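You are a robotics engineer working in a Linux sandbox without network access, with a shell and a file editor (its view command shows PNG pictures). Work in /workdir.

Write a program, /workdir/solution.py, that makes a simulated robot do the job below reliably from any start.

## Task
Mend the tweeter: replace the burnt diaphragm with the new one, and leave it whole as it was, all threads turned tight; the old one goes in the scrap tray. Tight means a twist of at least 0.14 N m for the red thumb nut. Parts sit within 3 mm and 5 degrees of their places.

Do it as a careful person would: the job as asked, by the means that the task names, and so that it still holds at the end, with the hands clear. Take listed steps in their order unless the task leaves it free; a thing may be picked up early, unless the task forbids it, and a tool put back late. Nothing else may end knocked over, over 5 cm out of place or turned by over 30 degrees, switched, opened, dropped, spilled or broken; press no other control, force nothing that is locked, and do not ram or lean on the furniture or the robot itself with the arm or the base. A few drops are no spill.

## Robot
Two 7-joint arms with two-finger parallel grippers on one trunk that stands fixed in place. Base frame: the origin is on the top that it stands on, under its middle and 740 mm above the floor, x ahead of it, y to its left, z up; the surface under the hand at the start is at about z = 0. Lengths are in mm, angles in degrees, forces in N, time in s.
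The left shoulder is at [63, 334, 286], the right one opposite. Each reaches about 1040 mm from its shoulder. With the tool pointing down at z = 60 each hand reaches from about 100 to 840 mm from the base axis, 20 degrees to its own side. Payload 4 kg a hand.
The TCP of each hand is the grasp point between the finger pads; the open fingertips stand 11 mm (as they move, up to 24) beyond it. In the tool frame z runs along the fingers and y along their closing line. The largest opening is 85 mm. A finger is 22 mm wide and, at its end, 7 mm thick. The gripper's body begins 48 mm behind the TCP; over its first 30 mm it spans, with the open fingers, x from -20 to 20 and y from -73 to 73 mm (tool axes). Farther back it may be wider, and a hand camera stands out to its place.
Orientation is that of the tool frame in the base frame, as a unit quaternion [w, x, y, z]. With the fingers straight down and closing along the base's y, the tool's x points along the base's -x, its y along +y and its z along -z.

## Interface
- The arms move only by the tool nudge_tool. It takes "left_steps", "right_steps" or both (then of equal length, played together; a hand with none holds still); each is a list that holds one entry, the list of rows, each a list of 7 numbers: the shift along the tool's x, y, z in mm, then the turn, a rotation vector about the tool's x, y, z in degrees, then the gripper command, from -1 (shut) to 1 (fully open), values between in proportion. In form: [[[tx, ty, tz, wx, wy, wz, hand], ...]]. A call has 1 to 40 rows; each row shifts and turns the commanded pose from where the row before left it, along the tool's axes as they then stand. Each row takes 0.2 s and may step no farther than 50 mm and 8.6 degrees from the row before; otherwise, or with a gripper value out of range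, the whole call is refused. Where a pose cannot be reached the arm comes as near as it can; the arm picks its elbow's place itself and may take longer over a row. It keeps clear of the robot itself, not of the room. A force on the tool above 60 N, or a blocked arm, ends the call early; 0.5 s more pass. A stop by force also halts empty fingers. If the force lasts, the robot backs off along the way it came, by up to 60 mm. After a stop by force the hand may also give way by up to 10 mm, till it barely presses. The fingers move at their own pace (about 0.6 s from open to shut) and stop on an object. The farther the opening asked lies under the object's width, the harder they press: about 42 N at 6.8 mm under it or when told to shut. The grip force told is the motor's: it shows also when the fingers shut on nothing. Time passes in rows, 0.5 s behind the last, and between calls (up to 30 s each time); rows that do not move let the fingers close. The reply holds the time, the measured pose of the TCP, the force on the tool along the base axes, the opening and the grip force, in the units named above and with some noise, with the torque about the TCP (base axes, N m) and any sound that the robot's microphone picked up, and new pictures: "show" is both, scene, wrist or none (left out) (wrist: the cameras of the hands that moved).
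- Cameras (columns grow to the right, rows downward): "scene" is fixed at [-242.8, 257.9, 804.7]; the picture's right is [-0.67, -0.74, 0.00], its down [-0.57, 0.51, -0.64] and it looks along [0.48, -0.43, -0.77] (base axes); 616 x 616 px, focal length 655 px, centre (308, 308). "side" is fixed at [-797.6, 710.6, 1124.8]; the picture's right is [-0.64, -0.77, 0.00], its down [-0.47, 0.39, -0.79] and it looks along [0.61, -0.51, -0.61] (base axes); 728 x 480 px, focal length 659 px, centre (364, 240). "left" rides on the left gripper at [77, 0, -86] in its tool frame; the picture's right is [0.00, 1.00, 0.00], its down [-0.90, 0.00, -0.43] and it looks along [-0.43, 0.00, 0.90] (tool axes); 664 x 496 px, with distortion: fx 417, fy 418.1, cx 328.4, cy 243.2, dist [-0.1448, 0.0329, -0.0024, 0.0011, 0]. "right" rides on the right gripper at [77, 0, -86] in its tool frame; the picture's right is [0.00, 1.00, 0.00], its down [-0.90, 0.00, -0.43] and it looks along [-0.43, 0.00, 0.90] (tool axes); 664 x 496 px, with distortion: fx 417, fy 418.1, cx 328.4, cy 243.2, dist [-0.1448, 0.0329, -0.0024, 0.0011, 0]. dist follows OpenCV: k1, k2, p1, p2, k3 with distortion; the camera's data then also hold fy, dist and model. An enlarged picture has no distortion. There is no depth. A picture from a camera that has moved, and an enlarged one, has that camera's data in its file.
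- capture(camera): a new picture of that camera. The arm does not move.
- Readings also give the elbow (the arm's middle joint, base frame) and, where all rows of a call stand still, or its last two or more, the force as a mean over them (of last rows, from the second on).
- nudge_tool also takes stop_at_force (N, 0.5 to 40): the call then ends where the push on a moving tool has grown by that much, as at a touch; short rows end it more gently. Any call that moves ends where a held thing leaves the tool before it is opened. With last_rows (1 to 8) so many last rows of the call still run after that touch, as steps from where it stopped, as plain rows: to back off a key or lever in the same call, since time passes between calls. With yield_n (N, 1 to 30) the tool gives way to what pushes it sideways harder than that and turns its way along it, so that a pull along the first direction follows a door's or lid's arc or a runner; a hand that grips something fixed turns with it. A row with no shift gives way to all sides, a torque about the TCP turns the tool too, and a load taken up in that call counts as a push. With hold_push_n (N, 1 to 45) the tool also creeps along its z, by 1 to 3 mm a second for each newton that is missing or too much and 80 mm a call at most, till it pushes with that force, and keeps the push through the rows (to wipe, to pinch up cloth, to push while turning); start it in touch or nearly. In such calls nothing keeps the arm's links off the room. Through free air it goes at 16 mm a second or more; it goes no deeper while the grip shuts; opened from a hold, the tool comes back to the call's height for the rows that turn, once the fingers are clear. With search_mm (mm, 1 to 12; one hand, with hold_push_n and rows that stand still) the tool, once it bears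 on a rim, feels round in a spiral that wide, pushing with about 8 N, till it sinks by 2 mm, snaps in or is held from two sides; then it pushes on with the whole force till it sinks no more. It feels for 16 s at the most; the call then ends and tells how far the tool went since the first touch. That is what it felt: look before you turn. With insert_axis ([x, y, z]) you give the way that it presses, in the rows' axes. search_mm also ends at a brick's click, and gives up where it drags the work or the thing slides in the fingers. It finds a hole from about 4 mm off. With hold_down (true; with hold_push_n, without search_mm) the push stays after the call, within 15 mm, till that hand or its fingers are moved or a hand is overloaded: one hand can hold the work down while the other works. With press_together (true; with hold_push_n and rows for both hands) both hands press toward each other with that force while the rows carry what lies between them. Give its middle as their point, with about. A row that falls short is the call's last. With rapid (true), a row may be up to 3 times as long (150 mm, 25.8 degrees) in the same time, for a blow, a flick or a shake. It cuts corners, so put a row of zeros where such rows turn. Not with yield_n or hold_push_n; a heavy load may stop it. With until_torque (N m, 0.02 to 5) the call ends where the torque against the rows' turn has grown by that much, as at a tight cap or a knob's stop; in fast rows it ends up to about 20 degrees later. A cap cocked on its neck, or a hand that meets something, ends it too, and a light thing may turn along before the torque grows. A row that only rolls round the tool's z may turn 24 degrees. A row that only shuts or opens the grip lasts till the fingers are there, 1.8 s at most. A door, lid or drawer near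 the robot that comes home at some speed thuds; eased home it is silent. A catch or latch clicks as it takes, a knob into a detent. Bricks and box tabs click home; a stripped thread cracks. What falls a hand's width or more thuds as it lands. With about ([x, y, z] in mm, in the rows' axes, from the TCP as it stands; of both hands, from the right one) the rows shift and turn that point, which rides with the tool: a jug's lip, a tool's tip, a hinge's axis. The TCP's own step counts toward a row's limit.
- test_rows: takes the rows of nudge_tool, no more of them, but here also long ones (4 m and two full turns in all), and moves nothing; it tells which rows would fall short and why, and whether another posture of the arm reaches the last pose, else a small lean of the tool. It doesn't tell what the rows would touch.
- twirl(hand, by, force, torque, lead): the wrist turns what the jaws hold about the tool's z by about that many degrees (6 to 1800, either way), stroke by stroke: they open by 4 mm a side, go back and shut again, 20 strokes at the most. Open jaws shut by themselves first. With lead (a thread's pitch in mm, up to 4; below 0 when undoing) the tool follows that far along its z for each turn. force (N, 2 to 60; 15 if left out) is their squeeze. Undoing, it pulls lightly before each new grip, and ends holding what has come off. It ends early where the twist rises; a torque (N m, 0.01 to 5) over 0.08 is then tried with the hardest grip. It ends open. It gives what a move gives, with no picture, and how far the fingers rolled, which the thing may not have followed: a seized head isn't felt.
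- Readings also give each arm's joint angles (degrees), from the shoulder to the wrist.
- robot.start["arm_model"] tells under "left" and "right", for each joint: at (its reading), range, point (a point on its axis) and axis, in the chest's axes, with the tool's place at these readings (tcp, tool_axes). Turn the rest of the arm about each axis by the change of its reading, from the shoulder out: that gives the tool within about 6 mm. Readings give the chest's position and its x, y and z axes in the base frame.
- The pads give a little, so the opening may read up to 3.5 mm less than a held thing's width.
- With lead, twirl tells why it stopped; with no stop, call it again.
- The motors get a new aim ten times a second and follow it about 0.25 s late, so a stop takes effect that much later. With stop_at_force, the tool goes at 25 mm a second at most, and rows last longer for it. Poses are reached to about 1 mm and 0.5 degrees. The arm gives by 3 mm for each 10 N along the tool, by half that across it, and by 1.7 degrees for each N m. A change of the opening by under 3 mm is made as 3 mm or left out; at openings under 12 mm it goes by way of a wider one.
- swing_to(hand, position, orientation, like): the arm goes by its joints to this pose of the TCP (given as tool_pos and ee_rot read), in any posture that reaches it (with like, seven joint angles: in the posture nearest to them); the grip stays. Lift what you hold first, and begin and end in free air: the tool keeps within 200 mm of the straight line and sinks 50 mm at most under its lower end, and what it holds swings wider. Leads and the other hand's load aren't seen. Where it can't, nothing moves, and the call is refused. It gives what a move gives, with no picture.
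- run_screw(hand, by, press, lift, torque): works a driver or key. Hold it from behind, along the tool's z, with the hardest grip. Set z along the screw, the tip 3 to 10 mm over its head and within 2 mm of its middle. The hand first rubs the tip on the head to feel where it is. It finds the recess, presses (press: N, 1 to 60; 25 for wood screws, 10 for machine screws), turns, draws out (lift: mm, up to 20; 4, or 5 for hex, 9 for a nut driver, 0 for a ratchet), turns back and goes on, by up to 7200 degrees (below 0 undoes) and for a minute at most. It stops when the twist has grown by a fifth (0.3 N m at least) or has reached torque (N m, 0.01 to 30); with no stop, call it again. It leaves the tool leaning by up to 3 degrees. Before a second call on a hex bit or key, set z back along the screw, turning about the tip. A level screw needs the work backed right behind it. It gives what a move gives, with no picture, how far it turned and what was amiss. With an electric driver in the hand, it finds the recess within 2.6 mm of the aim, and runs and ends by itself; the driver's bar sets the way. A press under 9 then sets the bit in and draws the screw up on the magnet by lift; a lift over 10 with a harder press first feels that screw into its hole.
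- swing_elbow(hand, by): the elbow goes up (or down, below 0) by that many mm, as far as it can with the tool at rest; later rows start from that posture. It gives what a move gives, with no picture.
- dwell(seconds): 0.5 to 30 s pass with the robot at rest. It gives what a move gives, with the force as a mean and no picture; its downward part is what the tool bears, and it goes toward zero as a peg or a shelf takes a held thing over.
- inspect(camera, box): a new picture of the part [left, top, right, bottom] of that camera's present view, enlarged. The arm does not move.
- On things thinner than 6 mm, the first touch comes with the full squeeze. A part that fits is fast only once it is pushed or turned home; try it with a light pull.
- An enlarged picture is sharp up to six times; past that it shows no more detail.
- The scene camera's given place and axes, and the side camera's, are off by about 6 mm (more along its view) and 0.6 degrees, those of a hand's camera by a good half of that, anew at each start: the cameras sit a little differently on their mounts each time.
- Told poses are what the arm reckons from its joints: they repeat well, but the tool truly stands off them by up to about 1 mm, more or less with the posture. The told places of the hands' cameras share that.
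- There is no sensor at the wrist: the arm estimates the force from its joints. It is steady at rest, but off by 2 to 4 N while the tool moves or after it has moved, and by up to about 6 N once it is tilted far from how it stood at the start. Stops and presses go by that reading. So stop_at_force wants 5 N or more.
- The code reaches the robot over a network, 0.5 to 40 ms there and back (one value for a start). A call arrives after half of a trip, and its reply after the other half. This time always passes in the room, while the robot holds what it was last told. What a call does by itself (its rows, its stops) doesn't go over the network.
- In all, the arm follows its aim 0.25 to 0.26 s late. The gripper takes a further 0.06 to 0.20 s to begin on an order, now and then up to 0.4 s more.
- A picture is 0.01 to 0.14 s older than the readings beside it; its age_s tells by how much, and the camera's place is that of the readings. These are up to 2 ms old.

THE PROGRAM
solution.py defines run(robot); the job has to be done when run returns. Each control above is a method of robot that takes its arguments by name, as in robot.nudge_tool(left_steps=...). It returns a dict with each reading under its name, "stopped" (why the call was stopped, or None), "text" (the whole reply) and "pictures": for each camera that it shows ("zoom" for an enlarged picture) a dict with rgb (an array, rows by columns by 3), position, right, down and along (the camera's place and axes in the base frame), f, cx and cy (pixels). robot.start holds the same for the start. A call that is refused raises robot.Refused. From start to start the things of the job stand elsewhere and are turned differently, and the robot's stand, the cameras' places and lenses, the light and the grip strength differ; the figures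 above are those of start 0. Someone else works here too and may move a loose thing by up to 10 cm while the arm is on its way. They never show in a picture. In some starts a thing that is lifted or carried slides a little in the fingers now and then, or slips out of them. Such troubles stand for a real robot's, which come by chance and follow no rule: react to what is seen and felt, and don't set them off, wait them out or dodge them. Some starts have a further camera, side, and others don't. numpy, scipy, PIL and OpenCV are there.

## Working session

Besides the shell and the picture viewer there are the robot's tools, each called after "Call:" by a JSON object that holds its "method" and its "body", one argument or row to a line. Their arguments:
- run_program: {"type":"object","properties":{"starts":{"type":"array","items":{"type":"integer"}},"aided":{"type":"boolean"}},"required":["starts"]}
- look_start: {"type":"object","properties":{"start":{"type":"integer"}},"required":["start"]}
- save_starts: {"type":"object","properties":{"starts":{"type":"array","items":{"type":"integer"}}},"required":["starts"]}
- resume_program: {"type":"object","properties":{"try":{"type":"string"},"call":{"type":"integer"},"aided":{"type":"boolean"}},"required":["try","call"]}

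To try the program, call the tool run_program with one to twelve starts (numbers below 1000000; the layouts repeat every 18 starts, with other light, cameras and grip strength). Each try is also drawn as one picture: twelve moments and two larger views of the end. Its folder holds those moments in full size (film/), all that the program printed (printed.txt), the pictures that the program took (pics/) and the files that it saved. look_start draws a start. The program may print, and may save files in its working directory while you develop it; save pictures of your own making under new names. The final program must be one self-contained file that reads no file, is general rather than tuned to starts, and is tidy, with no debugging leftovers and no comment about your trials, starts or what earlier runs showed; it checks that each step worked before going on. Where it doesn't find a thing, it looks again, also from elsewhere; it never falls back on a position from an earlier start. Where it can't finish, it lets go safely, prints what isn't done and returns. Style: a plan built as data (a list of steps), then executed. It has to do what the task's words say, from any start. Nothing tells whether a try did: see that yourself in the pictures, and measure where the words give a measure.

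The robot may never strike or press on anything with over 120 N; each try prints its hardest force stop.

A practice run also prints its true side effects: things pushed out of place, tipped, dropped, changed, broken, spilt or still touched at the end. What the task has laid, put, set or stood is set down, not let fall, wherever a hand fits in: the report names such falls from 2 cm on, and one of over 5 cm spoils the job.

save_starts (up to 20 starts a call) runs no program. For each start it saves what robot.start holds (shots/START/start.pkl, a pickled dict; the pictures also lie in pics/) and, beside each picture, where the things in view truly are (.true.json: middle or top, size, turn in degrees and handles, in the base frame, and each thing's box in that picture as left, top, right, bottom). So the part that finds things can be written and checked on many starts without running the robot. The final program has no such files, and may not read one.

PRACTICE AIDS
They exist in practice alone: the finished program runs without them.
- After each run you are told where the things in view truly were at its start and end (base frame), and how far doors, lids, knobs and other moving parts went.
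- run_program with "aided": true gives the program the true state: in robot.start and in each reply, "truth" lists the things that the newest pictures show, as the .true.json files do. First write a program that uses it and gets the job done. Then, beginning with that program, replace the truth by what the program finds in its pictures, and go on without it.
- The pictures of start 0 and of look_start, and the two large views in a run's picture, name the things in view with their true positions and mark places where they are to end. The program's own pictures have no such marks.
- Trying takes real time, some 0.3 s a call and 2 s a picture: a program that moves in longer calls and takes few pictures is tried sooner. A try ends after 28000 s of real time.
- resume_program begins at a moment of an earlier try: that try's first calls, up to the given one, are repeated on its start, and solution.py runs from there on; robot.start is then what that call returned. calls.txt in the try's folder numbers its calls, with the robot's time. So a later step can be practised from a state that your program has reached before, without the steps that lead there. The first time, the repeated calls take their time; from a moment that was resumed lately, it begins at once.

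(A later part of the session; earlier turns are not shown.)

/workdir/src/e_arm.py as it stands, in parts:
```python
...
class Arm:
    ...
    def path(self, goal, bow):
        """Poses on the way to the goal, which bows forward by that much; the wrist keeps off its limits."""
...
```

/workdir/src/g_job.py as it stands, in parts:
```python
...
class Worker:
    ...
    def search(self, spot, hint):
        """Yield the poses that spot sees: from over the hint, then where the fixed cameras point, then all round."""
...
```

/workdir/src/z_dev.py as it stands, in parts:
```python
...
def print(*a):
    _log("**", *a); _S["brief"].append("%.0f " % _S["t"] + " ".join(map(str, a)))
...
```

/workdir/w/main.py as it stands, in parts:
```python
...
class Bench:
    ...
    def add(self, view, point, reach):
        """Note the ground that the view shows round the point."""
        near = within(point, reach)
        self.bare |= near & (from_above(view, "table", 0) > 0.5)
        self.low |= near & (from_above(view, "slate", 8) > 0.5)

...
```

Call:
{"method": "run_program", "body": {
  "starts": [85,86,87,88,89,90],
  "aided": true
}}

```text
start 85: the program ran to its end; ended at 1507 s after 422 calls; force stops 0; side effects: none; picture: runs/029_start85/film.png
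truly, at the start (base frame, mm): tweeter magnet middle [479.0, -47.0, 43.0], turned 31.0 degrees; new diaphragm middle [716.0, -148.0, 18.0], turned 58.0 degrees; tweeter cover middle [479.0, -47.0, 75.0], turned 31.0 degrees; red thumb nut middle [521.0, -22.0, 85.0], turned 31.0 degrees; red thumb nut middle [437.0, -72.0, 85.0], turned 31.0 degrees; scrap tray top [188.0, -107.0, 4.0], turned 3.0 degrees; tweeter leaflet middle [411.0, 202.0, 133.0], turned 16.0 degrees; spares board middle [670.0, -95.0, 4.0], turned 0.0 degrees; scrap tray middle [188.0, -107.0, 15.0], turned 3.0 degrees
truly, at the end (base frame, mm): tweeter magnet middle [479.0, -47.0, 43.0], turned 31.0 degrees; new diaphragm middle [716.0, -148.0, 18.0], turned 58.0 degrees; clamp ring middle [479.0, -47.0, 67.0], turned 31.0 degrees; tweeter cover middle [465.0, -196.0, 19.0], turned -72.0 degrees; red thumb nut middle [374.0, -61.0, 7.0], turned 114.0 degrees; red thumb nut middle [572.0, 10.0, 7.0], turned 107.0 degrees; burnt diaphragm middle [479.0, -47.0, 59.0], turned 31.0 degrees; scrap tray top [188.0, -107.0, 4.0], turned 3.0 degrees; cable reeler supply drum middle [220.0, 630.0, 290.0], turned to 0.0 degrees (shut 0.0, open 360.0); spares board middle [670.0, -95.0, 4.0], turned 0.0 degrees; scrap tray middle [188.0, -107.0, 15.0], turned 3.0 degrees; tweeter leaflet middle [411.0, 202.0, 133.0], turned 16.0 degrees; cable reeler crank middle [656.0, 630.0, 302.0], turned to 0.0 degrees (shut 0.0, open 360.0)
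truly, parts that move: cable reeler supply drum turns from 0 (shut) to 360 (open) degrees: 0 at the start, 0 to 0 on the way, 0 at the end; cable reeler crank turns from 0 (shut) to 360 (open) degrees: 0 at the start, 0 to 0 on the way, 0 at the end
 to -18 
576     found cover [466.0, -196.0, 18.0] tilt 0 to -18 
618     found cover [465.0, -197.0, 18.0] tilt 0 to -18 
648   the cover can't be made out
659     found cover [466.0, -196.0, 18.0] tilt 0 to -18 
700     found cover [466.0, -197.0, 18.0] tilt 0 to -18 
746     found cover [466.0, -197.0, 18.0] tilt 0 to -18 
788     found cover [466.0, -196.0, 18.0] tilt 0 to -18 
834     found cover [465.0, -197.0, 18.0] tilt 0 to -18 
866   the cover can't be made out
876     found cover [465.0, -197.0, 18.0] tilt 0 to -18 
916     found cover [466.0, -196.0, 18.0] tilt 0 to -18 
956     found cover [466.0, -197.0, 18.0] tilt 0 to -18 
998     found cover [465.0, -196.0, 18.0] tilt 0 to -18 
1040     found cover [465.0, -196.0, 18.0] tilt 0 to -18 
1073   the cover can't be made out
1084     found cover [466.0, -197.0, 18.0] tilt 0 to -18 
1128     found cover [465.0, -196.0, 18.0] tilt 0 to -18 
1169     found cover [466.0, -196.0, 18.0] tilt 0 to -18 
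1212     found cover [465.0, -197.0, 18.0] tilt 0 to -18 
1254     found cover [466.0, -196.0, 18.0] tilt 0 to -18 
1287   the cover can't be made out
1298     found cover [466.0, -196.0, 18.0] tilt 0 to -18 
1340     found cover [466.0, -196.0, 18.0] tilt 0 to -18 
1383     found cover [466.0, -196.0, 18.0] tilt 0 to -18 
1425     found cover [466.0, -197.0, 18.0] tilt 0 to -18 
1470     found cover [466.0, -196.0, 18.0] tilt 0 to -18 
1504   the cover can't be made out
1507 Not done: flip; right; flip; put the cover back.
sim 1507 wall 3962 cpu 850 calls 422

start 86: the program ran to its end; ended at 1522 s after 419 calls; force stops 0; side effects: none; picture: runs/029_start86/film.png
truly, at the start (base frame, mm): tweeter magnet middle [177.0, -23.0, 43.0], turned -97.0 degrees; new diaphragm middle [286.0, -308.0, 18.0], turned 113.0 degrees; tweeter cover middle [177.0, -23.0, 75.0], turned -97.0 degrees; red thumb nut middle [171.0, -72.0, 85.0], turned -97.0 degrees; red thumb nut middle [183.0, 25.0, 85.0], turned -97.0 degrees; scrap tray top [251.0, 144.0, 4.0], turned -92.0 degrees; tweeter leaflet middle [520.0, -73.0, 133.0], turned -80.0 degrees; scrap tray middle [251.0, 144.0, 15.0], turned -92.0 degrees; spares board middle [280.0, -358.0, 4.0], turned -85.0 degrees
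truly, at the end (base frame, mm): tweeter magnet middle [177.0, -24.0, 43.0], turned -97.0 degrees; new diaphragm middle [286.0, -308.0, 18.0], turned 113.0 degrees; clamp ring middle [177.0, -24.0, 67.0], turned -97.0 degrees; tweeter cover middle [248.0, -152.0, 19.0], turned -159.0 degrees; red thumb nut middle [294.0, 19.0, 7.0], turned 6.0 degrees; red thumb nut middle [285.0, -55.0, 7.0], turned -4.0 degrees; burnt diaphragm middle [177.0, -24.0, 59.0], turned -97.0 degrees; scrap tray top [251.0, 144.0, 4.0], turned -92.0 degrees; spares board middle [280.0, -358.0, 4.0], turned -85.0 degrees; tweeter leaflet middle [520.0, -73.0, 133.0], turned -80.0 degrees; scrap tray middle [251.0, 144.0, 15.0], turned -92.0 degrees; blue shorts middle [103.0, -593.0, 90.0], its own corners (two of the hem, then the upper outer ends) [[123.0, -549.0, 67.0], [-26.0, -567.0, 25.0], [-7.0, -662.0, 33.0], [136.0, -669.0, 24.0]], the middle of its top edge [35.0, -605.0, 40.0], 18% lying open; beige shorts middle [101.0, -583.0, 30.0], its own corners (two of the hem, then the upper outer ends) [[109.0, -538.0, 5.0], [-22.0, -548.0, 5.0], [-20.0, -652.0, 9.0], [129.0, -677.0, 6.0]], the middle of its top edge [23.0, -604.0, 5.0], 18% lying open; teal t-shirt middle [381.0, -582.0, 48.0], its own corners (two of the hem, then the upper outer ends) [[373.0, -488.0, 7.0], [400.0, -592.0, 6.0], [252.0, -501.0, 16.0], [440.0, -513.0, 5.0]], the middle of its top edge [349.0, -692.0, 9.0], 12% lying open
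, -152.0, 18.0] tilt 0 to 69 
582     found cover [248.0, -152.0, 18.0] tilt 0 to 69 
623     found cover [248.0, -152.0, 18.0] tilt 0 to 69 
658   the cover can't be made out
669     found cover [249.0, -152.0, 18.0] tilt 0 to 69 
712     found cover [248.0, -152.0, 18.0] tilt 0 to 69 
753     found cover [249.0, -152.0, 18.0] tilt 0 to 69 
795     found cover [248.0, -152.0, 19.0] tilt 0 to 69 
840     found cover [249.0, -152.0, 18.0] tilt 0 to 69 
875   the cover can't be made out
886     found cover [249.0, -152.0, 18.0] tilt 0 to 69 
926     found cover [249.0, -152.0, 18.0] tilt 0 to 69 
968     found cover [249.0, -152.0, 18.0] tilt 0 to 69 
1012     found cover [249.0, -152.0, 18.0] tilt 0 to 69 
1057     found cover [248.0, -152.0, 18.0] tilt 0 to 69 
1093   the cover can't be made out
1104     found cover [248.0, -152.0, 18.0] tilt 0 to 69 
1148     found cover [249.0, -152.0, 18.0] tilt 0 to 69 
1192     found cover [249.0, -152.0, 18.0] tilt 0 to 69 
1234     found cover [249.0, -152.0, 18.0] tilt 0 to 69 
1273     found cover [249.0, -152.0, 19.0] tilt 0 to 69 
1307   the cover can't be made out
1317     found cover [249.0, -152.0, 18.0] tilt 0 to 69 
1359     found cover [249.0, -152.0, 18.0] tilt 0 to 69 
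1399     found cover [248.0, -152.0, 18.0] tilt 0 to 69 
1442     found cover [249.0, -152.0, 18.0] tilt 0 to 69 
1485     found cover [249.0, -152.0, 18.0] tilt 0 to 69 
1520   the cover can't be made out
1522 Not done: flip; right; flip; put the cover back.
sim 1522 wall 3911 cpu 868 calls 419

start 87: the program ran to its end; ended at 1401 s after 575 calls; force stops 0; side effects: none; picture: runs/029_start87/film.png
truly, at the start (base frame, mm): tweeter magnet middle [418.0, -41.0, 43.0], turned 37.0 degrees; new diaphragm middle [614.0, -20.0, 15.0], turned -167.0 degrees; tweeter cover middle [418.0, -41.0, 75.0], turned 37.0 degrees; red thumb nut middle [458.0, -11.0, 85.0], turned 37.0 degrees; red thumb nut middle [379.0, -70.0, 85.0], turned 37.0 degrees; scrap tray top [187.0, -113.0, 4.0], turned -25.0 degrees; tweeter leaflet middle [404.0, 166.0, 133.0], turned 0.0 degrees; spares board middle [698.0, -67.0, 4.0], turned 11.0 degrees; scrap tray middle [187.0, -113.0, 15.0], turned -25.0 degrees
truly, at the end (base frame, mm): tweeter magnet middle [419.0, -42.0, 43.0], turned 38.0 degrees; new diaphragm middle [614.0, -20.0, 15.0], turned -167.0 degrees; clamp ring middle [419.0, -42.0, 67.0], turned 38.0 degrees; tweeter cover middle [420.0, -41.0, 75.0], turned 38.0 degrees; red thumb nut middle [321.0, -90.0, 7.0], turned 120.0 degrees; red thumb nut middle [510.0, -99.0, 7.0], turned 83.0 degrees; burnt diaphragm middle [419.0, -42.0, 59.0], turned 38.0 degrees; scrap tray top [181.0, -110.0, 4.0], turned -23.0 degrees; tweeter leaflet middle [404.0, 166.0, 133.0], turned 0.0 degrees; cable reeler supply drum middle [220.0, 630.0, 290.0], turned to 0.0 degrees (shut 0.0, open 360.0); scrap tray middle [181.0, -110.0, 15.0],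 turned -23.0 degrees; spares board middle [698.0, -67.0, 4.0], turned 11.0 degrees; cable reeler crank middle [656.0, 630.0, 302.0], turned to 0.0 degrees (shut 0.0, open 360.0)
truly, parts that move: cable reeler supply drum turns from 0 (shut) to 360 (open) degrees: 0 at the start, 0 to 0 on the way, 0 at the end; cable reeler crank turns from 0 (shut) to 360 (open) degrees: 0 at the start, 0 to 0 on the way, 0 at the end

617     found cover [422.0, -189.0, 18.0] tilt 0 to -21 
660     found cover [422.0, -188.0, 18.0] tilt 0 to -21 
701     found cover [422.0, -188.0, 18.0] tilt 0 to -21 
740     found cover [422.0, -189.0, 18.0] tilt 0 to -21 
772   the cover can't be made out
783     found cover [422.0, -189.0, 18.0] tilt 0 to -21 
826     found cover [422.0, -189.0, 18.0] tilt 0 to -21 
868     found cover [422.0, -189.0, 18.0] tilt 0 to -21 
906     found cover [422.0, -189.0, 18.0] tilt 0 to -21 
944     found cover [422.0, -188.0, 18.0] tilt 0 to -21 
976   the cover can't be made out
987     found cover [422.0, -188.0, 18.0] tilt 0 to -21 
1030     found cover [422.0, -189.0, 18.0] tilt 0 to -21 
1074     found cover [422.0, -189.0, 18.0] tilt 0 to -21 
1115     found cover [422.0, -188.0, 18.0] tilt 0 to -21 
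1162   the right arm did not get there: out of reach
1164   the right arm did not get there: out of reach
1165   the right arm did not get there: out of reach
1167   the right arm did not get there: out of reach
1169   the right arm did not get there: out of reach
1179     missed cover [357.0, -220.0, 69.0] tilt 120 to -20 
1212     found cover [383.0, -265.0, 20.0] tilt 180 to 56 
1249     wall gap 11.2
1263   the right arm did not get there: stopped in row 1 (right hand): the arm was blocked; the commanded pose is now the measured one
1286     found cover [498.0, -212.0, 40.0] tilt 90 to -47 
1340     found cover [457.0, -217.0, 18.0] tilt 0 to -16 
1401 The tweeter is mended.
sim 1401 wall 3851 cpu 653 calls 575

start 88: the program ran to its end; ended at 1527 s after 446 calls; force stops 0; side effects: none; picture: runs/029_start88/film.png
truly, at the start (base frame, mm): tweeter magnet middle [205.0, -34.0, 43.0], turned -123.0 degrees; new diaphragm middle [320.0, -255.0, 18.0], turned 53.0 degrees; tweeter cover middle [205.0, -34.0, 75.0], turned -123.0 degrees; red thumb nut middle [178.0, -75.0, 85.0], turned -123.0 degrees; red thumb nut middle [231.0, 8.0, 85.0], turned -123.0 degrees; scrap tray top [265.0, 170.0, 4.0], turned -92.0 degrees; tweeter leaflet middle [533.0, -101.0, 133.0], turned -73.0 degrees; scrap tray middle [265.0, 170.0, 15.0], turned -92.0 degrees; spares board middle [252.0, -284.0, 4.0], turned -102.0 degrees
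truly, at the end (base frame, mm): tweeter magnet middle [204.0, -33.0, 43.0], turned -122.0 degrees; new diaphragm middle [320.0, -255.0, 18.0], turned 53.0 degrees; clamp ring middle [204.0, -33.0, 67.0], turned -122.0 degrees; tweeter cover middle [339.0, -98.0, 19.0], turned -146.0 degrees; red thumb nut middle [248.0, -132.0, 7.0], turned -40.0 degrees; red thumb nut middle [177.0, -133.0, 7.0], turned -60.0 degrees; burnt diaphragm middle [204.0, -33.0, 59.0], turned -122.0 degrees; scrap tray top [265.0, 170.0, 4.0], turned -92.0 degrees; tweeter leaflet middle [533.0, -101.0, 133.0], turned -73.0 degrees; spares board middle [252.0, -284.0, 4.0], turned -102.0 degrees; scrap tray middle [265.0, 170.0, 15.0], turned -92.0 degrees; blue shorts middle [103.0, -593.0, 90.0], its own corners (two of the hem, then the upper outer ends) [[123.0, -549.0, 67.0], [-26.0, -567.0, 25.0], [-7.0, -662.0, 33.0], [136.0, -669.0, 24.0]], the middle of its top edge [35.0, -605.0, 40.0], 18% lying open; beige shorts middle [100.0, -584.0, 30.0], its own corners (two of the hem, then the upper outer ends) [[109.0, -538.0, 5.0], [-23.0, -548.0, 5.0], [-20.0, -652.0, 9.0], [129.0, -677.0, 6.0]], the middle of its top edge [23.0, -604.0, 5.0], 18% lying open; teal t-shirt middle [380.0, -582.0, 48.0], its own corners (two of the hem, then the upper outer ends) [[372.0, -488.0, 7.0], [400.0, -592.0, 6.0], [251.0, -501.0, 16.0], [440.0, -513.0, 5.0]], the middle of its top edge [348.0, -692.0, 9.0], 12% lying open
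     found cover [339.0, -97.0, 18.0] tilt 0 to 57 
592     found cover [339.0, -98.0, 18.0] tilt 0 to 57 
632     found cover [339.0, -98.0, 18.0] tilt 0 to 57 
667   the cover can't be made out
679     found cover [339.0, -98.0, 18.0] tilt 0 to 57 
721     found cover [339.0, -98.0, 18.0] tilt 0 to 57 
760     found cover [339.0, -97.0, 18.0] tilt 0 to 57 
802     found cover [339.0, -98.0, 18.0] tilt 0 to 57 
848     found cover [339.0, -98.0, 18.0] tilt 0 to 57 
880   the cover can't be made out
891     found cover [338.0, -97.0, 18.0] tilt 0 to 57 
932     found cover [339.0, -98.0, 18.0] tilt 0 to 57 
973     found cover [339.0, -97.0, 18.0] tilt 0 to 57 
1019     found cover [339.0, -98.0, 18.0] tilt 0 to 57 
1064     found cover [339.0, -98.0, 18.0] tilt 0 to 57 
1101   the cover can't be made out
1112     found cover [339.0, -98.0, 18.0] tilt 0 to 57 
1155     found cover [339.0, -98.0, 18.0] tilt 0 to 57 
1196     found cover [339.0, -98.0, 18.0] tilt 0 to 57 
1237     found cover [339.0, -98.0, 18.0] tilt 0 to 57 
1278     found cover [339.0, -98.0, 18.0] tilt 0 to 57 
1312   the cover can't be made out
1323     found cover [339.0, -97.0, 18.0] tilt 0 to 57 
1365     found cover [339.0, -98.0, 18.0] tilt 0 to 57 
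1409     found cover [339.0, -98.0, 18.0] tilt 0 to 57 
1452     found cover [339.0, -98.0, 18.0] tilt 0 to 57 
1492     found cover [339.0, -97.0, 18.0] tilt 0 to 57 
1525   the cover can't be made out
1527 Not done: flip; right; flip; put the cover back.
sim 1527 wall 3939 cpu 868 calls 446

start 89: the program ran to its end; ended at 1474 s after 419 calls; force stops 0; side effects: none; picture: runs/029_start89/film.png
truly, at the start (base frame, mm): tweeter magnet middle [423.0, -222.0, 43.0], turned -34.0 degrees; new diaphragm middle [638.0, -52.0, 18.0], turned 48.0 degrees; tweeter cover middle [423.0, -222.0, 75.0], turned -34.0 degrees; red thumb nut middle [463.0, -249.0, 85.0], turned -34.0 degrees; red thumb nut middle [382.0, -194.0, 85.0], turned -34.0 degrees; scrap tray top [232.0, -82.0, 4.0], turned -5.0 degrees; tweeter leaflet middle [459.0, 172.0, 133.0], turned 14.0 degrees; scrap tray middle [232.0, -82.0, 15.0], turned -5.0 degrees; spares board middle [680.0, -98.0, 4.0], turned -5.0 degrees
truly, at the end (base frame, mm): tweeter magnet middle [423.0, -222.0, 43.0], turned -34.0 degrees; new diaphragm middle [638.0, -52.0, 18.0], turned 48.0 degrees; clamp ring middle [423.0, -222.0, 67.0], turned -34.0 degrees; tweeter cover middle [457.0, -80.0, 19.0], turned -58.0 degrees; red thumb nut middle [321.0, -198.0, 7.0], turned 61.0 degrees; red thumb nut middle [528.0, -216.0, 7.0], turned 31.0 degrees; burnt diaphragm middle [423.0, -222.0, 59.0], turned -34.0 degrees; scrap tray top [232.0, -82.0, 4.0], turned -5.0 degrees; tweeter leaflet middle [459.0, 172.0, 133.0], turned 14.0 degrees; scrap tray middle [232.0, -82.0, 15.0], turned -5.0 degrees; cable reeler supply drum middle [220.0, 630.0, 290.0], turned to 0.0 degrees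 (shut 0.0, open 360.0); spares board middle [680.0, -98.0, 4.0], turned -5.0 degrees; cable reeler crank middle [656.0, 630.0, 302.0], turned to 0.0 degrees (shut 0.0, open 360.0)
truly, parts that move: cable reeler supply drum turns from 0 (shut) to 360 (open) degrees: 0 at the start, 0 to 0 on the way, 0 at the end; cable reeler crank turns from 0 (shut) to 360 (open) degrees: 0 at the start, 0 to 0 on the way, 0 at the end
, -80.0, 18.0] tilt 0 to -32 
575     found cover [457.0, -80.0, 18.0] tilt 0 to -32 
615     found cover [456.0, -80.0, 18.0] tilt 0 to -32 
649   the cover can't be made out
660     found cover [457.0, -80.0, 19.0] tilt 0 to -32 
704     found cover [457.0, -80.0, 18.0] tilt 0 to -32 
749     found cover [457.0, -79.0, 18.0] tilt 0 to -32 
790     found cover [457.0, -80.0, 18.0] tilt 0 to -32 
835     found cover [457.0, -80.0, 18.0] tilt 0 to -32 
870   the cover can't be made out
881     found cover [457.0, -79.0, 18.0] tilt 0 to -32 
919     found cover [457.0, -79.0, 18.0] tilt 0 to -32 
961     found cover [458.0, -80.0, 18.0] tilt 0 to -32 
1000     found cover [457.0, -79.0, 18.0] tilt 0 to -32 
1042     found cover [457.0, -79.0, 18.0] tilt 0 to -32 
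1073   the cover can't be made out
1084     found cover [457.0, -79.0, 18.0] tilt 0 to -32 
1124     found cover [457.0, -79.0, 18.0] tilt 0 to -32 
1166     found cover [458.0, -79.0, 18.0] tilt 0 to -32 
1203     found cover [457.0, -79.0, 18.0] tilt 0 to -32 
1243     found cover [457.0, -79.0, 18.0] tilt 0 to -32 
1273   the cover can't be made out
1284     found cover [457.0, -80.0, 18.0] tilt 0 to -32 
1324     found cover [457.0, -79.0, 18.0] tilt 0 to -32 
1363     found cover [457.0, -79.0, 18.0] tilt 0 to -32 
1400     found cover [457.0, -79.0, 18.0] tilt 0 to -32 
1441     found cover [457.0, -79.0, 18.0] tilt 0 to -32 
1471   the cover can't be made out
1474 Not done: flip; right; flip; put the cover back.
sim 1474 wall 3922 cpu 827 calls 419

start 90: the program ran to its end; ended at 1412 s after 419 calls; force stops 0; side effects: none; picture: runs/029_start90/film.png
truly, at the start (base frame, mm): tweeter magnet middle [172.0, -103.0, 43.0], turned -114.0 degrees; new diaphragm middle [213.0, -371.0, 18.0], turned -137.0 degrees; tweeter cover middle [172.0, -103.0, 75.0], turned -114.0 degrees; red thumb nut middle [153.0, -147.0, 85.0], turned -114.0 degrees; red thumb nut middle [192.0, -58.0, 85.0], turned -114.0 degrees; scrap tray top [205.0, 139.0, 4.0], turned -117.0 degrees; tweeter leaflet middle [476.0, -6.0, 133.0], turned -78.0 degrees; teal t-shirt middle [381.0, -582.0, 48.0], its own corners (two of the hem, then the upper outer ends) [[373.0, -488.0, 7.0], [400.0, -592.0, 6.0], [252.0, -501.0, 16.0], [440.0, -513.0, 5.0]], the middle of its top edge [349.0, -692.0, 9.0], 12% lying open; spares board middle [230.0, -302.0, 4.0], turned -80.0 degrees; scrap tray middle [205.0, 139.0, 15.0], turned -117.0 degrees; blue shorts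 middle [103.0, -593.0, 90.0], its own corners (two of the hem, then the upper outer ends) [[123.0, -549.0, 67.0], [-26.0, -567.0, 25.0], [-7.0, -662.0, 33.0], [136.0, -669.0, 24.0]], the middle of its top edge [35.0, -605.0, 40.0], 18% lying open; beige shorts middle [101.0, -583.0, 30.0], its own corners (two of the hem, then the upper outer ends) [[109.0, -538.0, 5.0], [-22.0, -548.0, 5.0], [-20.0, -652.0, 9.0], [129.0, -677.0, 6.0]], the middle of its top edge [23.0, -604.0, 5.0], 18% lying open
truly, at the end (base frame, mm): tweeter magnet middle [172.0, -103.0, 43.0], turned -114.0 degrees; new diaphragm middle [213.0, -371.0, 18.0], turned -137.0 degrees; clamp ring middle [172.0, -103.0, 67.0], turned -114.0 degrees; tweeter cover middle [312.0, -135.0, 19.0], turned -151.0 degrees; red thumb nut middle [230.0, -188.0, 7.0], turned -27.0 degrees; red thumb nut middle [212.0, -9.0, 7.0], turned -49.0 degrees; burnt diaphragm middle [172.0, -103.0, 59.0], turned -114.0 degrees; scrap tray top [205.0, 139.0, 4.0], turned -117.0 degrees; tweeter leaflet middle [476.0, -6.0, 133.0], turned -78.0 degrees; spares board middle [230.0, -302.0, 4.0], turned -80.0 degrees; scrap tray middle [205.0, 139.0, 15.0], turned -117.0 degrees; blue shorts middle [103.0, -593.0, 90.0], its own corners (two of the hem, then the upper outer ends) [[123.0, -549.0, 67.0], [-26.0, -567.0, 25.0], [-7.0, -662.0, 33.0], [136.0, -669.0, 24.0]], the middle of its top edge [35.0, -605.0, 40.0], 18% lying open; beige shorts middle [101.0, -583.0, 30.0], its own corners (two of the hem, then the upper outer ends) [[109.0, -538.0, 5.0], [-22.0, -548.0, 5.0], [-20.0, -652.0, 9.0], [129.0, -677.0, 6.0]], the middle of its top edge [23.0, -604.0, 5.0], 18% lying open; teal t-shirt middle [381.0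, -582.0, 48.0], its own corners (two of the hem, then the upper outer ends) [[373.0, -488.0, 7.0], [400.0, -592.0, 6.0], [252.0, -501.0, 16.0], [440.0, -513.0, 5.0]], the middle of its top edge [349.0, -692.0, 9.0], 12% lying open
.0, -134.0, 18.0] tilt 0 to 61 
556     found cover [313.0, -135.0, 18.0] tilt 0 to 61 
596     found cover [313.0, -135.0, 18.0] tilt 0 to 61 
624   the cover can't be made out
635     found cover [312.0, -134.0, 18.0] tilt 0 to 61 
674     found cover [313.0, -135.0, 18.0] tilt 0 to 61 
715     found cover [312.0, -134.0, 19.0] tilt 0 to 61 
752     found cover [312.0, -134.0, 18.0] tilt 0 to 61 
793     found cover [312.0, -134.0, 18.0] tilt 0 to 61 
823   the cover can't be made out
833     found cover [313.0, -135.0, 18.0] tilt 0 to 61 
872     found cover [312.0, -134.0, 18.0] tilt 0 to 61 
910     found cover [312.0, -135.0, 18.0] tilt 0 to 61 
946     found cover [312.0, -134.0, 18.0] tilt 0 to 61 
986     found cover [312.0, -134.0, 18.0] tilt 0 to 61 
1020   the cover can't be made out
1030     found cover [312.0, -134.0, 18.0] tilt 0 to 61 
1071     found cover [312.0, -134.0, 19.0] tilt 0 to 61 
1110     found cover [312.0, -134.0, 18.0] tilt 0 to 61 
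1152     found cover [312.0, -134.0, 18.0] tilt 0 to 61 
1188     found cover [313.0, -134.0, 18.0] tilt 0 to 61 
1216   the cover can't be made out
1227     found cover [312.0, -134.0, 18.0] tilt 0 to 61 
1265     found cover [313.0, -134.0, 18.0] tilt 0 to 61 
1302     found cover [312.0, -134.0, 18.0] tilt 0 to 61 
1341     found cover [312.0, -135.0, 18.0] tilt 0 to 61 
1379     found cover [312.0, -134.0, 18.0] tilt 0 to 61 
1410   the cover can't be made out
1412 Not done: flip; right; flip; put the cover back.
sim 1412 wall 3809 cpu 757 calls 419
```

```bash
cd /workdir; grep -n "flip" -A14 runs/029_start85/log.txt | head -40 | cut -c1-200; echo; awk '$1>1130' runs/029_start87/log.txt | grep -v "spot_\|test " | cut -c1-230 | head -130
```

```text
204: 283.1 #143 ** 6. flip
205- 283.1 #143  >reach_for cover
206- 283.1 #143   arm_to_take right usual right [0, 2]
207- 289.5 #145     nudge r 16 [454.9, -191.6, 90.6] F [0.0, 0.0, 0.4] g 42.0 0.1 q [20, 67, -55, 136, 104, 107, -175]  
208- 289.5 #145   approach right [ 455.4 -192.    46.1] twist -41 lean 58
209- 289.5 #145  >measure cover [465.66, -196.11, 0.0] yaw -72.0 tilt 0.0
210- 289.5 #146     pic inspect {'camera': 'right', 'box': [82, 128, 571, 496]}
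211- 289.5 #146   refine COVER [466.6, -196.43, 0.0] yaw -71.9 tilt 0.0 match 0.46
212- 289.5 #146       TRUE tweeter cover [465.0, -196.0, 19.0] -72.0 0 [0.0, 38.0]
213- 289.5 #146  >find cover
214- 289.5 #146  >examine cover [465.66, -196.11, 0.0] yaw -72.0 tilt 0.0
215- 294.3 #148     nudge r 16 [480.8, -189.6, 164.0] F [-1.2, -0.7, -0.7] g 84.8 0.1 q [-24, 60, -87, 98, 60, 84, -53]  
216- 294.3 #148   approach right [ 481.2 -191.   164.1] twist 0 lean 0
217- 294.3 #149     pic inspect {'camera': 'right', 'box': [112, 44, 546, 370]}
218- 298.4 #151     nudge r 16 [467.3, -211.0, 163.8] F [0.6, 0.0, 0.9] g 84.8 0.0 q [-25, 44, -69, 102, 45, 67, -140]  
--
761:1507.0 #422 ** Not done: flip; right; flip; put the cover back.

1146.6 #455     nudge r 18 [418.5, -194.0, 93.0] F [0.2, 2.2, -3.6] g 42.5 0.0 q [-14, 49, 12, 143, 80, -68, 10]  
1146.6 #455   approach right [ 417.1 -198.1   46.1] twist 41 lean 58
1146.6 #455  >measure cover [422.41, -188.41, 0.0] yaw 111.6 tilt 0.0
1146.6 #456     pic inspect {'camera': 'right', 'box': [104, 153, 560, 496]}
1146.6 #456   refine COVER [421.91, -187.64, -0.0] yaw 111.7 tilt 0.0 match 0.52
1146.6 #456       TRUE tweeter cover [422.0, -188.0, 19.0] 111.0 0 [0.0, 38.0]
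1149.1 #457     nudge r 8 [417.4, -192.4, 54.4] F [1.2, 2.7, -2.2] g 42.5 0.1 q [-14, 57, 11, 142, 76, -71, 17]  
1150.2 #458     nudge r 3 [417.1, -197.9, 46.3] F [0.5, 3.4, -1.5] g 42.5 0.2 q [-14, 59, 12, 141, 76, -71, 18]  
1151.8 #459     nudge r 1 [416.9, -197.7, 46.3] F [0.0, 3.6, -0.9] g 25.7 23.1 q [-15, 59, 12, 141, 76, -72, 19]  
1152.8 #460     nudge r 2 [416.6, -197.9, 56.2] F [-0.7, 2.8, -4.0] g 25.7 22.4 q [-15, 57, 12, 142, 77, -71, 18]  
1152.8 #460     spots cover margin 34 437 [[402.0, -206.0]]
1159.3 #462     nudge r 27 [388.2, -219.6, 90.3] F [2.0, -5.4, -1.6] g 25.7 22.7 q [28, 70, 38, 70, 151, -114, -165]  
1159.3 #462   approach right [ 386.7 -224.2   59.5] twist -18 lean 61
1160.0 #463     nudge r 1 [387.2, -219.8, 65.1] F [2.0, -5.6, -2.2] g 25.7 23.2 q [27, 73, 37, 69, 150, -112, -165]  
1161.7 #464     nudge r 7 [437.8, -220.5, 65.2] F [1.8, -5.8, 1.7] g 60.1 0.0 q [18, 75, 24, 53, 156, -118, -175]  ['right hand out of reach, approached as far as the arm can: row 3 (row 3: joint 6, 7 at its end (1 is at the shoul
1161.7 #464 **   the right arm did not get there: out of reach
1162.7 #465     nudge r 1 [437.8, -220.5, 65.1] F [1.9, -5.9, 1.7] g 70.1 0.0 q [18, 75, 24, 53, 156, -118, -175]  
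1163.6 #466     nudge r 3 [436.5, -220.8, 79.4] F [2.4, -5.9, 1.0] g 70.1 0.1 q [19, 73, 25, 54, 156, -118, -175]  ['right hand out of reach, approached as far as the arm can: row 2 (row 2: joint 6, 7 at its end (1 is at the shoul
1163.6 #466 **   the right arm did not get there: out of reach
1164.5 #467     nudge r 1 [436.5, -220.8, 79.3] F [2.4, -6.0, 0.9] g 80.0 0.1 q [19, 73, 25, 54, 156, -118, -175]  
1165.4 #468     nudge r 3 [434.8, -221.6, 94.0] F [2.0, -5.6, 0.0] g 80.0 0.1 q [18, 71, 24, 56, 157, -118, -175]  ['right hand out of reach, approached as far as the arm can: row 2 (row 2: joint 6, 7 at its end (1 is at the shoul
1165.4 #468 **   the right arm did not get there: out of reach
1166.3 #469     nudge r 1 [434.8, -221.6, 94.0] F [2.0, -5.5, 0.0] g 85.2 0.1 q [18, 71, 24, 56, 157, -118, -175]  
1167.2 #470     nudge r 3 [431.8, -222.9, 108.5] F [1.8, -6.0, -0.8] g 85.2 0.0 q [19, 69, 24, 58, 158, -118, -175]  ['right hand out of reach, approached as far as the arm can: row 2 (row 2: joint 6, 7 at its end (1 is at the sho
1167.2 #470 **   the right arm did not get there: out of reach
1167.9 #471     nudge r 1 [431.8, -222.8, 108.3] F [1.8, -6.0, -0.8] g 85.2 0.1 q [19, 69, 24, 58, 158, -118, -175]  
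1168.6 #472     nudge r 3 [430.7, -223.3, 115.2] F [1.7, -5.2, -1.4] g 85.2 0.1 q [19, 68, 23, 58, 158, -118, -176]  ['right hand out of reach, approached as far as the arm can: row 1 (row 1: joint 6, 7 at its end (1 is at the sho
1168.6 #472 **   the right arm did not get there: out of reach
1168.6 #472 ** 9. put the cover back
1168.6 #472  >pick_upright cover
1168.6 #472  >reach_for cover
1168.6 #472   arm_to_take right usual right [398, 1]
1171.1 #477     nudge r 4 [386.8, -219.3, 110.5] F [1.5, -6.1, 1.2] g 42.5 0.0 q [28, 65, 36, 73, 153, -111, -166]  
1171.1 #477   approach right [ 386.2 -219.7   66. ] twist -19 lean 58
1171.1 #477  >measure cover [341.42, -219.7, 78.3] yaw 50.4 tilt 119.7
1171.1 #478     pic inspect {'camera': 'right', 'box': [52, 16, 607, 433]}
1171.1 #478   refine COVER [350.62, -220.42, 78.3] yaw 54.4 tilt 119.7 match 0.07
1171.1 #478       TRUE tweeter cover [383.0, -265.0, 19.0] 99.0 180 [0.0, 38.0]
1171.1 #478  >find cover
1171.1 #478  >examine cover [341.42, -219.7, 78.3] yaw 50.4 tilt 119.7
1175.0 #480     nudge r 12 [373.6, -213.5, 163.6] F [1.0, -1.6, 0.7] g 85.2 0.0 q [68, 23, 64, 121, 153, -52, -148]  
1175.0 #480   approach right [ 373.1 -214.2  164.2] twist 0 lean 0
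1175.0 #481     pic inspect {'camera': 'right', 'box': [123, 57, 535, 366]}
1178.9 #483     nudge r 15 [348.9, -204.6, 163.7] F [1.0, -1.3, 0.1] g 85.2 0.1 q [56, 14, 40, 124, 167, -46, -67]  
1178.9 #483   approach right [ 349.4 -205.3  164.2] twist 97 lean 0
1178.9 #484     pic inspect {'camera': 'right', 'box': [120, 57, 532, 365]}
1178.9 #484   lying COVER from [ 357.5 -219.7    8. ] [374.92, -255.33, 37.11] yaw 0.1 tilt 32.2 match 0.18
1178.9 #484       TRUE tweeter cover [383.0, -265.0, 19.0] 99.0 180 [0.0, 38.0]
1178.9 #484 **     missed cover [357.0, -220.0, 69.0] tilt 120 to -20 
1204.3 #486     nudge r 27 [296.6, -198.6, 327.9] F [-0.1, -0.4, 0.2] g 85.2 0.2 q [102, 67, 153, 120, 138, -99, -153]  
1204.3 #486   approach right [ 297.2 -198.5  328.1] twist -49 lean 25
1204.3 #487     pic capture {'camera': 'right'}
1204.3 #487  >examine cover [341.42, -219.7, 78.3] yaw 50.4 tilt 119.7
1208.0 #489     nudge r 12 [400.1, -259.2, 163.8] F [0.6, 0.9, -0.1] g 85.2 0.1 q [67, 55, 101, 119, 126, -82, -115]  
1208.0 #489   approach right [ 400.3 -259.9  164.2] twist 0 lean 0
1208.0 #490     pic inspect {'camera': 'right', 'box': [124, 55, 536, 364]}
1212.0 #492     nudge r 15 [377.8, -246.6, 163.8] F [0.0, -1.3, 0.0] g 85.2 0.1 q [72, 34, 84, 122, 140, -60, -35]  
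1212.0 #492   approach right [ 378.1 -247.5  164.2] twist 97 lean 0
1212.0 #493     pic inspect {'camera': 'right', 'box': [120, 57, 532, 366]}
1212.0 #493   lying COVER from [ 384. -263.    8.] [383.1, -265.47, 38.5] yaw 35.9 tilt 179.6 match 0.80
1212.0 #493       TRUE tweeter cover [383.0, -265.0, 19.0] 99.0 180 [0.0, 38.0]
1212.0 #493 **     found cover [383.0, -265.0, 20.0] tilt 180 to 56 
1212.0 #493   arm_to_take right usual right [129, 125]
1243.8 #495     nudge r 16 [363.7, -235.8, 96.2] F [1.8, -2.9, 0.1] g 27.6 0.1 q [69, 72, 86, 103, 137, -90, -104]  
1243.8 #495   approach right [ 363.8 -236.6   51.7] twist 28 lean 32
1243.8 #495  >measure cover [383.1, -265.47, 38.5] yaw -144.1 tilt 179.6
1243.8 #496     pic inspect {'camera': 'right', 'box': [156, 0, 664, 380]}
1243.8 #496   refine COVER [382.9, -265.52, 38.5] yaw -144.5 tilt 179.6 match 0.83
1243.8 #496       TRUE tweeter cover [383.0, -265.0, 19.0] 99.0 180 [0.0, 38.0]
1246.6 #497     nudge r 9 [365.7, -233.6, 56.9] F [0.3, -1.7, 1.3] g 27.6 0.1 q [69, 76, 83, 104, 133, -88, -104]  
1247.5 #498     nudge r 2 [364.1, -236.8, 51.5] F [0.5, -1.6, 1.1] g 27.6 0.1 q [68, 77, 83, 104, 132, -87, -104]  
1249.2 #499     nudge r 1 [363.9, -236.7, 51.7] F [0.8, -1.4, 0.9] g 11.2 23.1 q [68, 76, 83, 104, 132, -87, -104]  
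1249.2 #499 **     wall gap 11.2
1250.1 #500     nudge r 2 [363.9, -236.7, 62.4] F [1.2, -2.2, -2.5] g 11.2 23.1 q [69, 75, 83, 104, 133, -88, -104]  
1250.1 #500  >set_aside held_lean 148 ()
1250.1 #500     spots cover margin 34 446 [[402.0, -206.0]]
1262.8 #505     nudge r 27 [438.9, -174.4, 88.0] F [-1.8, 4.1, -4.3] g 8.4 18.2 q [106, 72, 68, 135, 85, -5, -175]  ['the right upper arm leant on something, up to 16 N']
1262.8 #505   approach right [ 441.  -171.2   47.4] twist -46 lean 58
1263.3 #506     nudge r 7 [439.5, -180.0, 86.2] F [0.2, 1.4, -2.6] g 8.4 17.8 q [106, 73, 69, 135, 84, -7, -175]  ['the right upper arm leant on something, up to 62 N', 'hardest press of base, trunk or arm so far: 57 N', 'stopped 
1263.3 #506 **   the right arm did not get there: stopped in row 1 (right hand): the arm was blocked; the commanded pose is now the measured one
1264.7 #507     nudge r 3 [439.4, -180.3, 108.2] F [-0.7, 1.5, -3.3] g 8.4 18.1 q [102, 61, 61, 135, 83, 6, -170]  ['hardest press of base, trunk or arm so far: 57 N']
1264.7 #507  >set_aside held_lean 148 (1,)
1264.7 #507     spots cover margin 34 446 [[402.0, -206.0]]
1268.8 #518     nudge r 10 [478.0, -171.3, 90.3] F [0.4, 1.5, -3.0] g 8.4 18.3 q [102, 77, 72, 131, 78, -10, -169]  ['hardest press of base, trunk or arm so far: 57 N']
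1268.8 #518   approach right [ 478.  -170.9   47.4] twist -46 lean 58
1270.9 #519     nudge r 8 [478.2, -171.9, 56.1] F [0.2, 1.8, -1.4] g 8.4 18.1 q [100, 80, 67, 130, 59, -8, -154]  ['hardest press of base, trunk or arm so far: 57 N']
1273.0 #520     nudge r 9 [478.0, -171.9, 45.8] F [0.1, -0.3, 0.3] g 9.3 19.7 q [100, 81, 65, 130, 54, -7, -150] TOUCH ['hardest press of base, trunk or arm so far: 57 N']
1273.0 #520   lower -1.63
1273.0 #520   let_go cover [475.19, -208.22, 38.8] yaw 100.6 tilt 89.9
1273.9 #521     nudge r 1 [477.9, -171.0, 45.1] F [0.2, 1.7, -1.3] g 24.5 0.2 q [100, 81, 65, 130, 53, -8, -151]  ['hardest press of base, trunk or arm so far: 57 N']
1275.2 #522     nudge r 4 [454.7, -160.1, 61.5] F [-0.1, 0.8, -1.0] g 24.5 0.0 q [103, 75, 62, 131, 54, -1, -150]  ['hardest press of base, trunk or arm so far: 57 N']
1276.8 #523     nudge r 5 [454.6, -160.6, 123.6] F [0.1, 1.3, -2.0] g 24.5 0.0 q [103, 62, 64, 132, 57, 7, -142]  ['hardest press of base, trunk or arm so far: 57 N']
1276.8 #523  >pick_upright cover
1276.8 #523  >reach_for cover
1276.8 #523  >find cover
1276.8 #523  >examine cover [475.19, -208.22, 38.8] yaw 100.6 tilt 89.9
1281.4 #525     nudge r 17 [508.4, -212.3, 163.1] F [0.9, -0.2, -0.7] g 84.9 0.1 q [6, 30, -12, 95, 7, 56, -6]  ['hardest press of base, trunk or arm so far: 57 N']
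1281.4 #525   approach right [ 508.  -212.1  164.2] twist 0 lean 0
1281.4 #526     pic inspect {'camera': 'right', 'box': [121, 55, 535, 365]}
1285.6 #528     nudge r 16 [485.3, -201.9, 163.7] F [0.4, -1.5, 0.1] g 84.9 0.1 q [-8, 33, -38, 98, 24, 58, 76]  ['hardest press of base, trunk or arm so far: 57 N']
1285.6 #528   approach right [ 485.2 -200.9  164.2] twist 98 lean 0
1285.6 #529     pic inspect {'camera': 'right', 'box': [123, 52, 536, 362]}
1285.6 #529   lying COVER from [ 491.9 -216.1    8. ] [481.78, -202.09, 39.79] yaw 81.9 tilt 89.7 match 0.64
1285.6 #529       TRUE tweeter cover [497.0, -212.0, 40.0] 58.0 90 [-20.0, 100.0]
1285.6 #529 **     found cover [498.0, -212.0, 40.0] tilt 90 to -47 
1285.6 #529   arm_to_take right usual right [620, 3]
1313.5 #531     nudge r 29 [521.8, -227.1, 94.7] F [1.2, -2.1, -0.2] g 41.9 0.1 q [-1, 57, -3, 66, -16, 88, -28]  ['hardest press of base, trunk or arm so far: 57 N']
1313.5 #531   approach right [ 521.8 -226.7   50.6] twist -44 lean 36
1313.5 #531  >measure cover [481.78, -202.09, 39.79] yaw 81.9 tilt 89.7
1313.5 #532     pic inspect {'camera': 'right', 'box': [78, 48, 576, 421]}
1313.5 #532   refine COVER [480.38, -201.42, 39.8] yaw 81.9 tilt 89.7 match 0.70
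1313.5 #532       TRUE tweeter cover [497.0, -212.0, 40.0] 58.0 90 [-20.0, 100.0]
1316.1 #533     nudge r 8 [520.6, -226.4, 56.7] F [1.0, -3.7, -0.8] g 41.9 0.0 q [-1, 60, -3, 67, -16, 84, -27]  ['hardest press of base, trunk or arm so far: 57 N']
1317.0 #534     nudge r 2 [519.5, -225.3, 50.5] F [1.6, -3.7, -0.3] g 41.9 0.2 q [-1, 61, -3, 67, -16, 84, -27]  ['hardest press of base, trunk or arm so far: 57 N']
1318.6 #535     nudge r 1 [520.3, -226.1, 50.8] F [1.6, -3.9, -0.5] g 25.7 23.0 q [-1, 61, -3, 67, -16, 84, -27]  ['hardest press of base, trunk or arm so far: 57 N']
1319.6 #536     nudge r 2 [520.4, -226.3, 60.6] F [1.1, -3.1, -2.6] g 25.7 23.3 q [-1, 60, -3, 67, -16, 85, -28]  ['hardest press of base, trunk or arm so far: 57 N']
1319.6 #536  >set_aside held_lean 54 ()
1319.6 #536     spots cover margin 34 446 [[402.0, -206.0]]
1325.2 #538     nudge r 22 [446.9, -210.7, 88.9] F [-1.2, 3.1, -4.2] g 25.7 23.2 q [99, 70, 71, 141, 38, -16, -122]  ['hardest press of base, trunk or arm so far: 57 N']
1325.2 #538   approach right [ 446.2 -210.7   47. ] twist -41 lean 54
1327.3 #539     nudge r 8 [446.9, -210.9, 54.4] F [-0.4, 0.4, -3.1] g 25.7 23.4 q [98, 76, 67, 140, 33, -19, -123]  ['hardest press of base, trunk or arm so far: 57 N']
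1329.0 #540     nudge r 9 [446.2, -210.7, 47.3] F [-0.3, 0.6, -1.5] g 25.7 23.2 q [98, 78, 66, 140, 32, -20, -124] TOUCH ['hardest press of base, trunk or arm so far: 57 N']
1329.0 #540   lower 0.31
1329.0 #540   let_go cover [455.76, -214.97, 0.25] yaw 90.0 tilt 0.3
1330.0 #541     nudge r 1 [446.2, -210.8, 47.3] F [0.1, 0.4, -1.5] g 38.1 0.1 q [98, 78, 66, 140, 32, -20, -124]  ['hardest press of base, trunk or arm so far: 57 N']
1331.1 #542     nudge r 3 [447.1, -210.6, 92.5] F [-1.0, 2.8, -1.1] g 38.1 0.1 q [99, 68, 70, 141, 36, -15, -119]  ['hardest press of base, trunk or arm so far: 57 N']
1331.1 #542  >measure cover [455.76, -214.97, 0.0] yaw 90.0 tilt 0.0
1331.1 #543     pic inspect {'camera': 'right', 'box': [90, 137, 567, 496]}
1331.1 #543   refine COVER [457.78, -216.59, 0.0] yaw 89.8 tilt 0.0 match 0.34
1331.1 #543       TRUE tweeter cover [457.0, -216.0, 19.0] 89.0 0 [0.0, 38.0]
```

```bash
cd /workdir; cat > w/leanq.py <<'E'
import glob,re,numpy as np
rows=[]
for f in sorted(glob.glob('runs/0*/log.txt')):
    L=open(f).read().split('\n'); seen=set()
    for i,l in enumerate(L):
        m=re.search(r'approach (\w+) \[\s*(\S+)\s+(\S+)\s+(\S+?)\s*\] twist (\S+) lean (\d+)',l)
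        if m and int(m[6])>=45:
            q=re.search(r' q (\[.*?\])',L[i-1])
            if not q: continue
            q=eval(q[1]); sh=np.array([63,334 if m[1]=='left' else -334])
            p=np.array([float(m[2]),float(m[3])]); d=np.linalg.norm(p-sh); b=np.degrees(np.arctan2(*(p-sh)[::-1]))
            key=(round(d/10),m[5])
            if key in seen: continue
            seen.add(key)
            rows.append((round(d),int(m[5]),int(m[6]),m[1][0],round(b),q,f[5:17],'LEANT' if any('leant' in x for x in L[i-1:i+4]) else ''))
for r in sorted(rows): print(*r)
E
python3 w/leanq.py; grep -l "leant" runs/*/log.txt; python3 - <<'E'
import pickle
d=pickle.load(open('/workdir/shots/0/start.pkl','rb')) if __import__('os').path.exists('/workdir/shots/0/start.pkl') else None
print(d and d['arm_model']['right'])
E
```

```text
290 62 66 l -7 [83, 65, 25, 133, -125, -38, 1] 012_start40/ 
332 -63 58 r 30 [90, 51, 18, 132, 64, 44, -174] 012_start41/ 
335 63 58 l -31 [103, 56, 34, 132, 54, 33, -163] 012_start45/ 
336 -61 58 r 29 [102, 61, 36, 132, 55, 28, -166] 012_start41/ 
342 -18 61 r 19 [28, 70, 38, 70, 151, -114, -165] 029_start87/ 
343 -19 58 r 19 [28, 65, 36, 73, 153, -111, -166] 029_start87/ 
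351 61 66 l -27 [103, 69, 38, 127, 49, 32, -164] 012_start45/ LEANT
366 41 66 l -18 [101, 77, 43, 143, -61, -24, -49] 012_start50/ 
377 -41 66 r 21 [102, 75, 44, 141, -61, -25, -46] 023_start59/ 
379 41 58 r 21 [2, 54, 35, 144, 82, -87, 9] 029_start87/ 
386 -42 57 l -51 [-34, 81, -62, 139, -20, -15, 120] 014_start117 
388 -42 57 r 21 [104, 76, 61, 141, 3, -13, -100] 012_start41/ 
403 -41 54 r 18 [102, 78, 79, 142, 59, -24, -144] 029_start87/ 
410 -39 58 r 11 [97, 83, 78, 142, 49, -24, -139] 029_start87/ 
412 -46 58 r 23 [106, 72, 68, 135, 85, -5, -175] 029_start87/ LEANT
412 41 66 l -25 [101, 76, 45, 137, -58, -25, -45] 012_start40/ 
413 -42 57 l -58 [-16, 72, -50, 137, 32, -19, 62] 026_start84/ 
413 41 66 l -3 [43, 63, -3, 136, -76, -72, -19] 012_start50/ 
414 -42 58 l -51 [-32, 81, -65, 137, -26, -14, 122] 012_start50/ 
417 -41 58 r 20 [20, 67, -55, 136, 104, 107, -175] 029_start85/ 
417 41 58 r 18 [-66, 87, -76, 137, 127, 24, -34] 029_start85/ 
420 41 58 l -27 [80, 57, 19, 138, -68, -46, -22] 024_start58/ 
446 -46 58 r 21 [102, 77, 72, 131, 78, -10, -169] 029_start87/ 
449 -41 58 l -48 [-26, 76, -54, 131, 25, -15, 68] 026_start79/ 
457 -41 57 r 50 [89, 53, 10, 131, -71, -51, -7] 026_start83/ 
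461 -41 58 r 34 [53, 50, -18, 131, 106, 71, -175] 029_start89/ 
462 41 58 r 15 [-57, 75, -56, 129, 21, -13, 71] 012_start41/ 
483 -21 60 r 9 [10, 62, -27, 141, 138, 90, -174] 026_start83/ 
484 -20 58 l -53 [57, 64, 35, 143, -139, 94, 169] 024_start58/ 
489 -21 60 l -54 [8, 61, -31, 141, 26, -57, 37] 026_start84/ 
498 -21 60 r 9 [12, 56, -22, 139, 139, 82, -175] 026_start83/ 
502 -20 58 l -57 [56, 51, 27, 141, -136, 77, 169] 029_start88/ 
502 -20 66 l -54 [8, 70, -29, 139, 32, -66, 40] 026_start84/ 
503 -21 60 l -56 [-6, 81, -58, 137, 1, -48, 78] 026_start81/ 
504 -21 58 l -55 [68, 63, 48, 140, -136, 94, 155] 024_start58/ 
507 21 60 l -52 [92, 61, 27, 139, -26, -61, -34] 026_start79/ 
510 -20 58 l -69 [69, 51, 27, 139, -136, 76, 168] 029_start86/ 
512 0 54 r 7 [-152, -54, -144, 140, 20, -67, -31] 020_start127 
519 24 48 l -72 [135, 15, 64, 126, 15, 1, -44] 014_start114 
520 -20 58 l -62 [62, 50, 27, 137, -137, 75, 167] 029_start90/ 
521 -21 58 l -62 [10, 68, -44, 134, 13, -48, 52] 026_start79/ 
524 0 58 r 8 [40, 62, 46, 141, 15, -75, -41] 020_start131 
524 0 60 r 49 [69, 60, 27, 142, 7, -80, -24] 026_start82/ 
527 0 60 l -61 [48, 56, -16, 141, -4, -76, 14] 026_start81/ 
528 0 64 r 5 [33, 70, 36, 141, 3, -88, -36] 020_start131 
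529 0 57 r 8 [-136, -74, -120, 138, 21, -81, -58] 020_start127 
548 20 66 l -19 [58, 65, 26, 132, -31, -62, -30] 012_start40/ 
550 0 60 r 51 [46, 53, -5, 137, -1, -70, 4] 026_start79/ 
552 0 58 l -60 [41, 54, -24, 135, -8, -66, 22] 012_start52/ 
557 -21 66 l -57 [-1, 84, -55, 129, 13, -48, 70] 014_start120 
566 61 66 l -61 [100, 65, 15, 94, 71, 57, -153] 012_start52/ 
567 -21 60 l -57 [62, 56, 31, 130, -139, 76, 159] 026_start82/ 
573 0 65 r 54 [91, 72, 52, 136, 9, -80, -51] 012_start40/ 
586 0 58 l -59 [54, 48, -6, 130, -2, -56, 5] 029_start87/ 
593 0 60 l -58 [32, 62, -34, 128, -9, -66, 34] 026_start80/ 
606 0 60 r 59 [48, 56, -15, 126, -4, -61, 14] 026_start84/ 
614 41 66 l -64 [63, 71, -40, 105, 123, 92, -151] 024_start68/ 
636 97 57 l -56 [17, 75, -45, 54, -13, 72, -73] 029_start87/ 
runs/012_start45/log.txt
runs/012_start47/log.txt
runs/029_start87/log.txt
{'at': [121.57, -39.95, 83.08, 100.54, 39.71, 86.36, 136.33], 'range': [[-175.0, 175.0], [-126.0, 126.0], [-175.0, 175.0], [2.0, 145.0], [-175.0, 175.0], [-117.0, 117.0], [-175.0, 175.0]], 'point': [[60.0, -330.0, -128.3], [64.6, -327.2, 0.0], [140.7, -439.0, 161.3], [208.3, -550.3, 326.7], [355.7, -403.1, 317.3], [432.1, -330.1, 310.6], [431.9, -330.1, 143.1]], 'axis': [[0.0, 0.0, 1.0], [-0.852, -0.5235, 0.0], [-0.3361, 0.5471, -0.7666], [-0.501, 0.5853, 0.6375], [-0.7226, -0.6883, 0.0641], [-0.6897, 0.7241, -0.0002], [0.0003, 0.0006, 1.0]], 'slides': [False, False, False, False, False, False, False], 'tcp': [431.9, -330.1, 1.1], 'tool_axes': [[-1.0, 0.0011, 0.0003], [0.0011, 1.0, -0.0006], [-0.0003, -0.0006, -1.0]]}
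```

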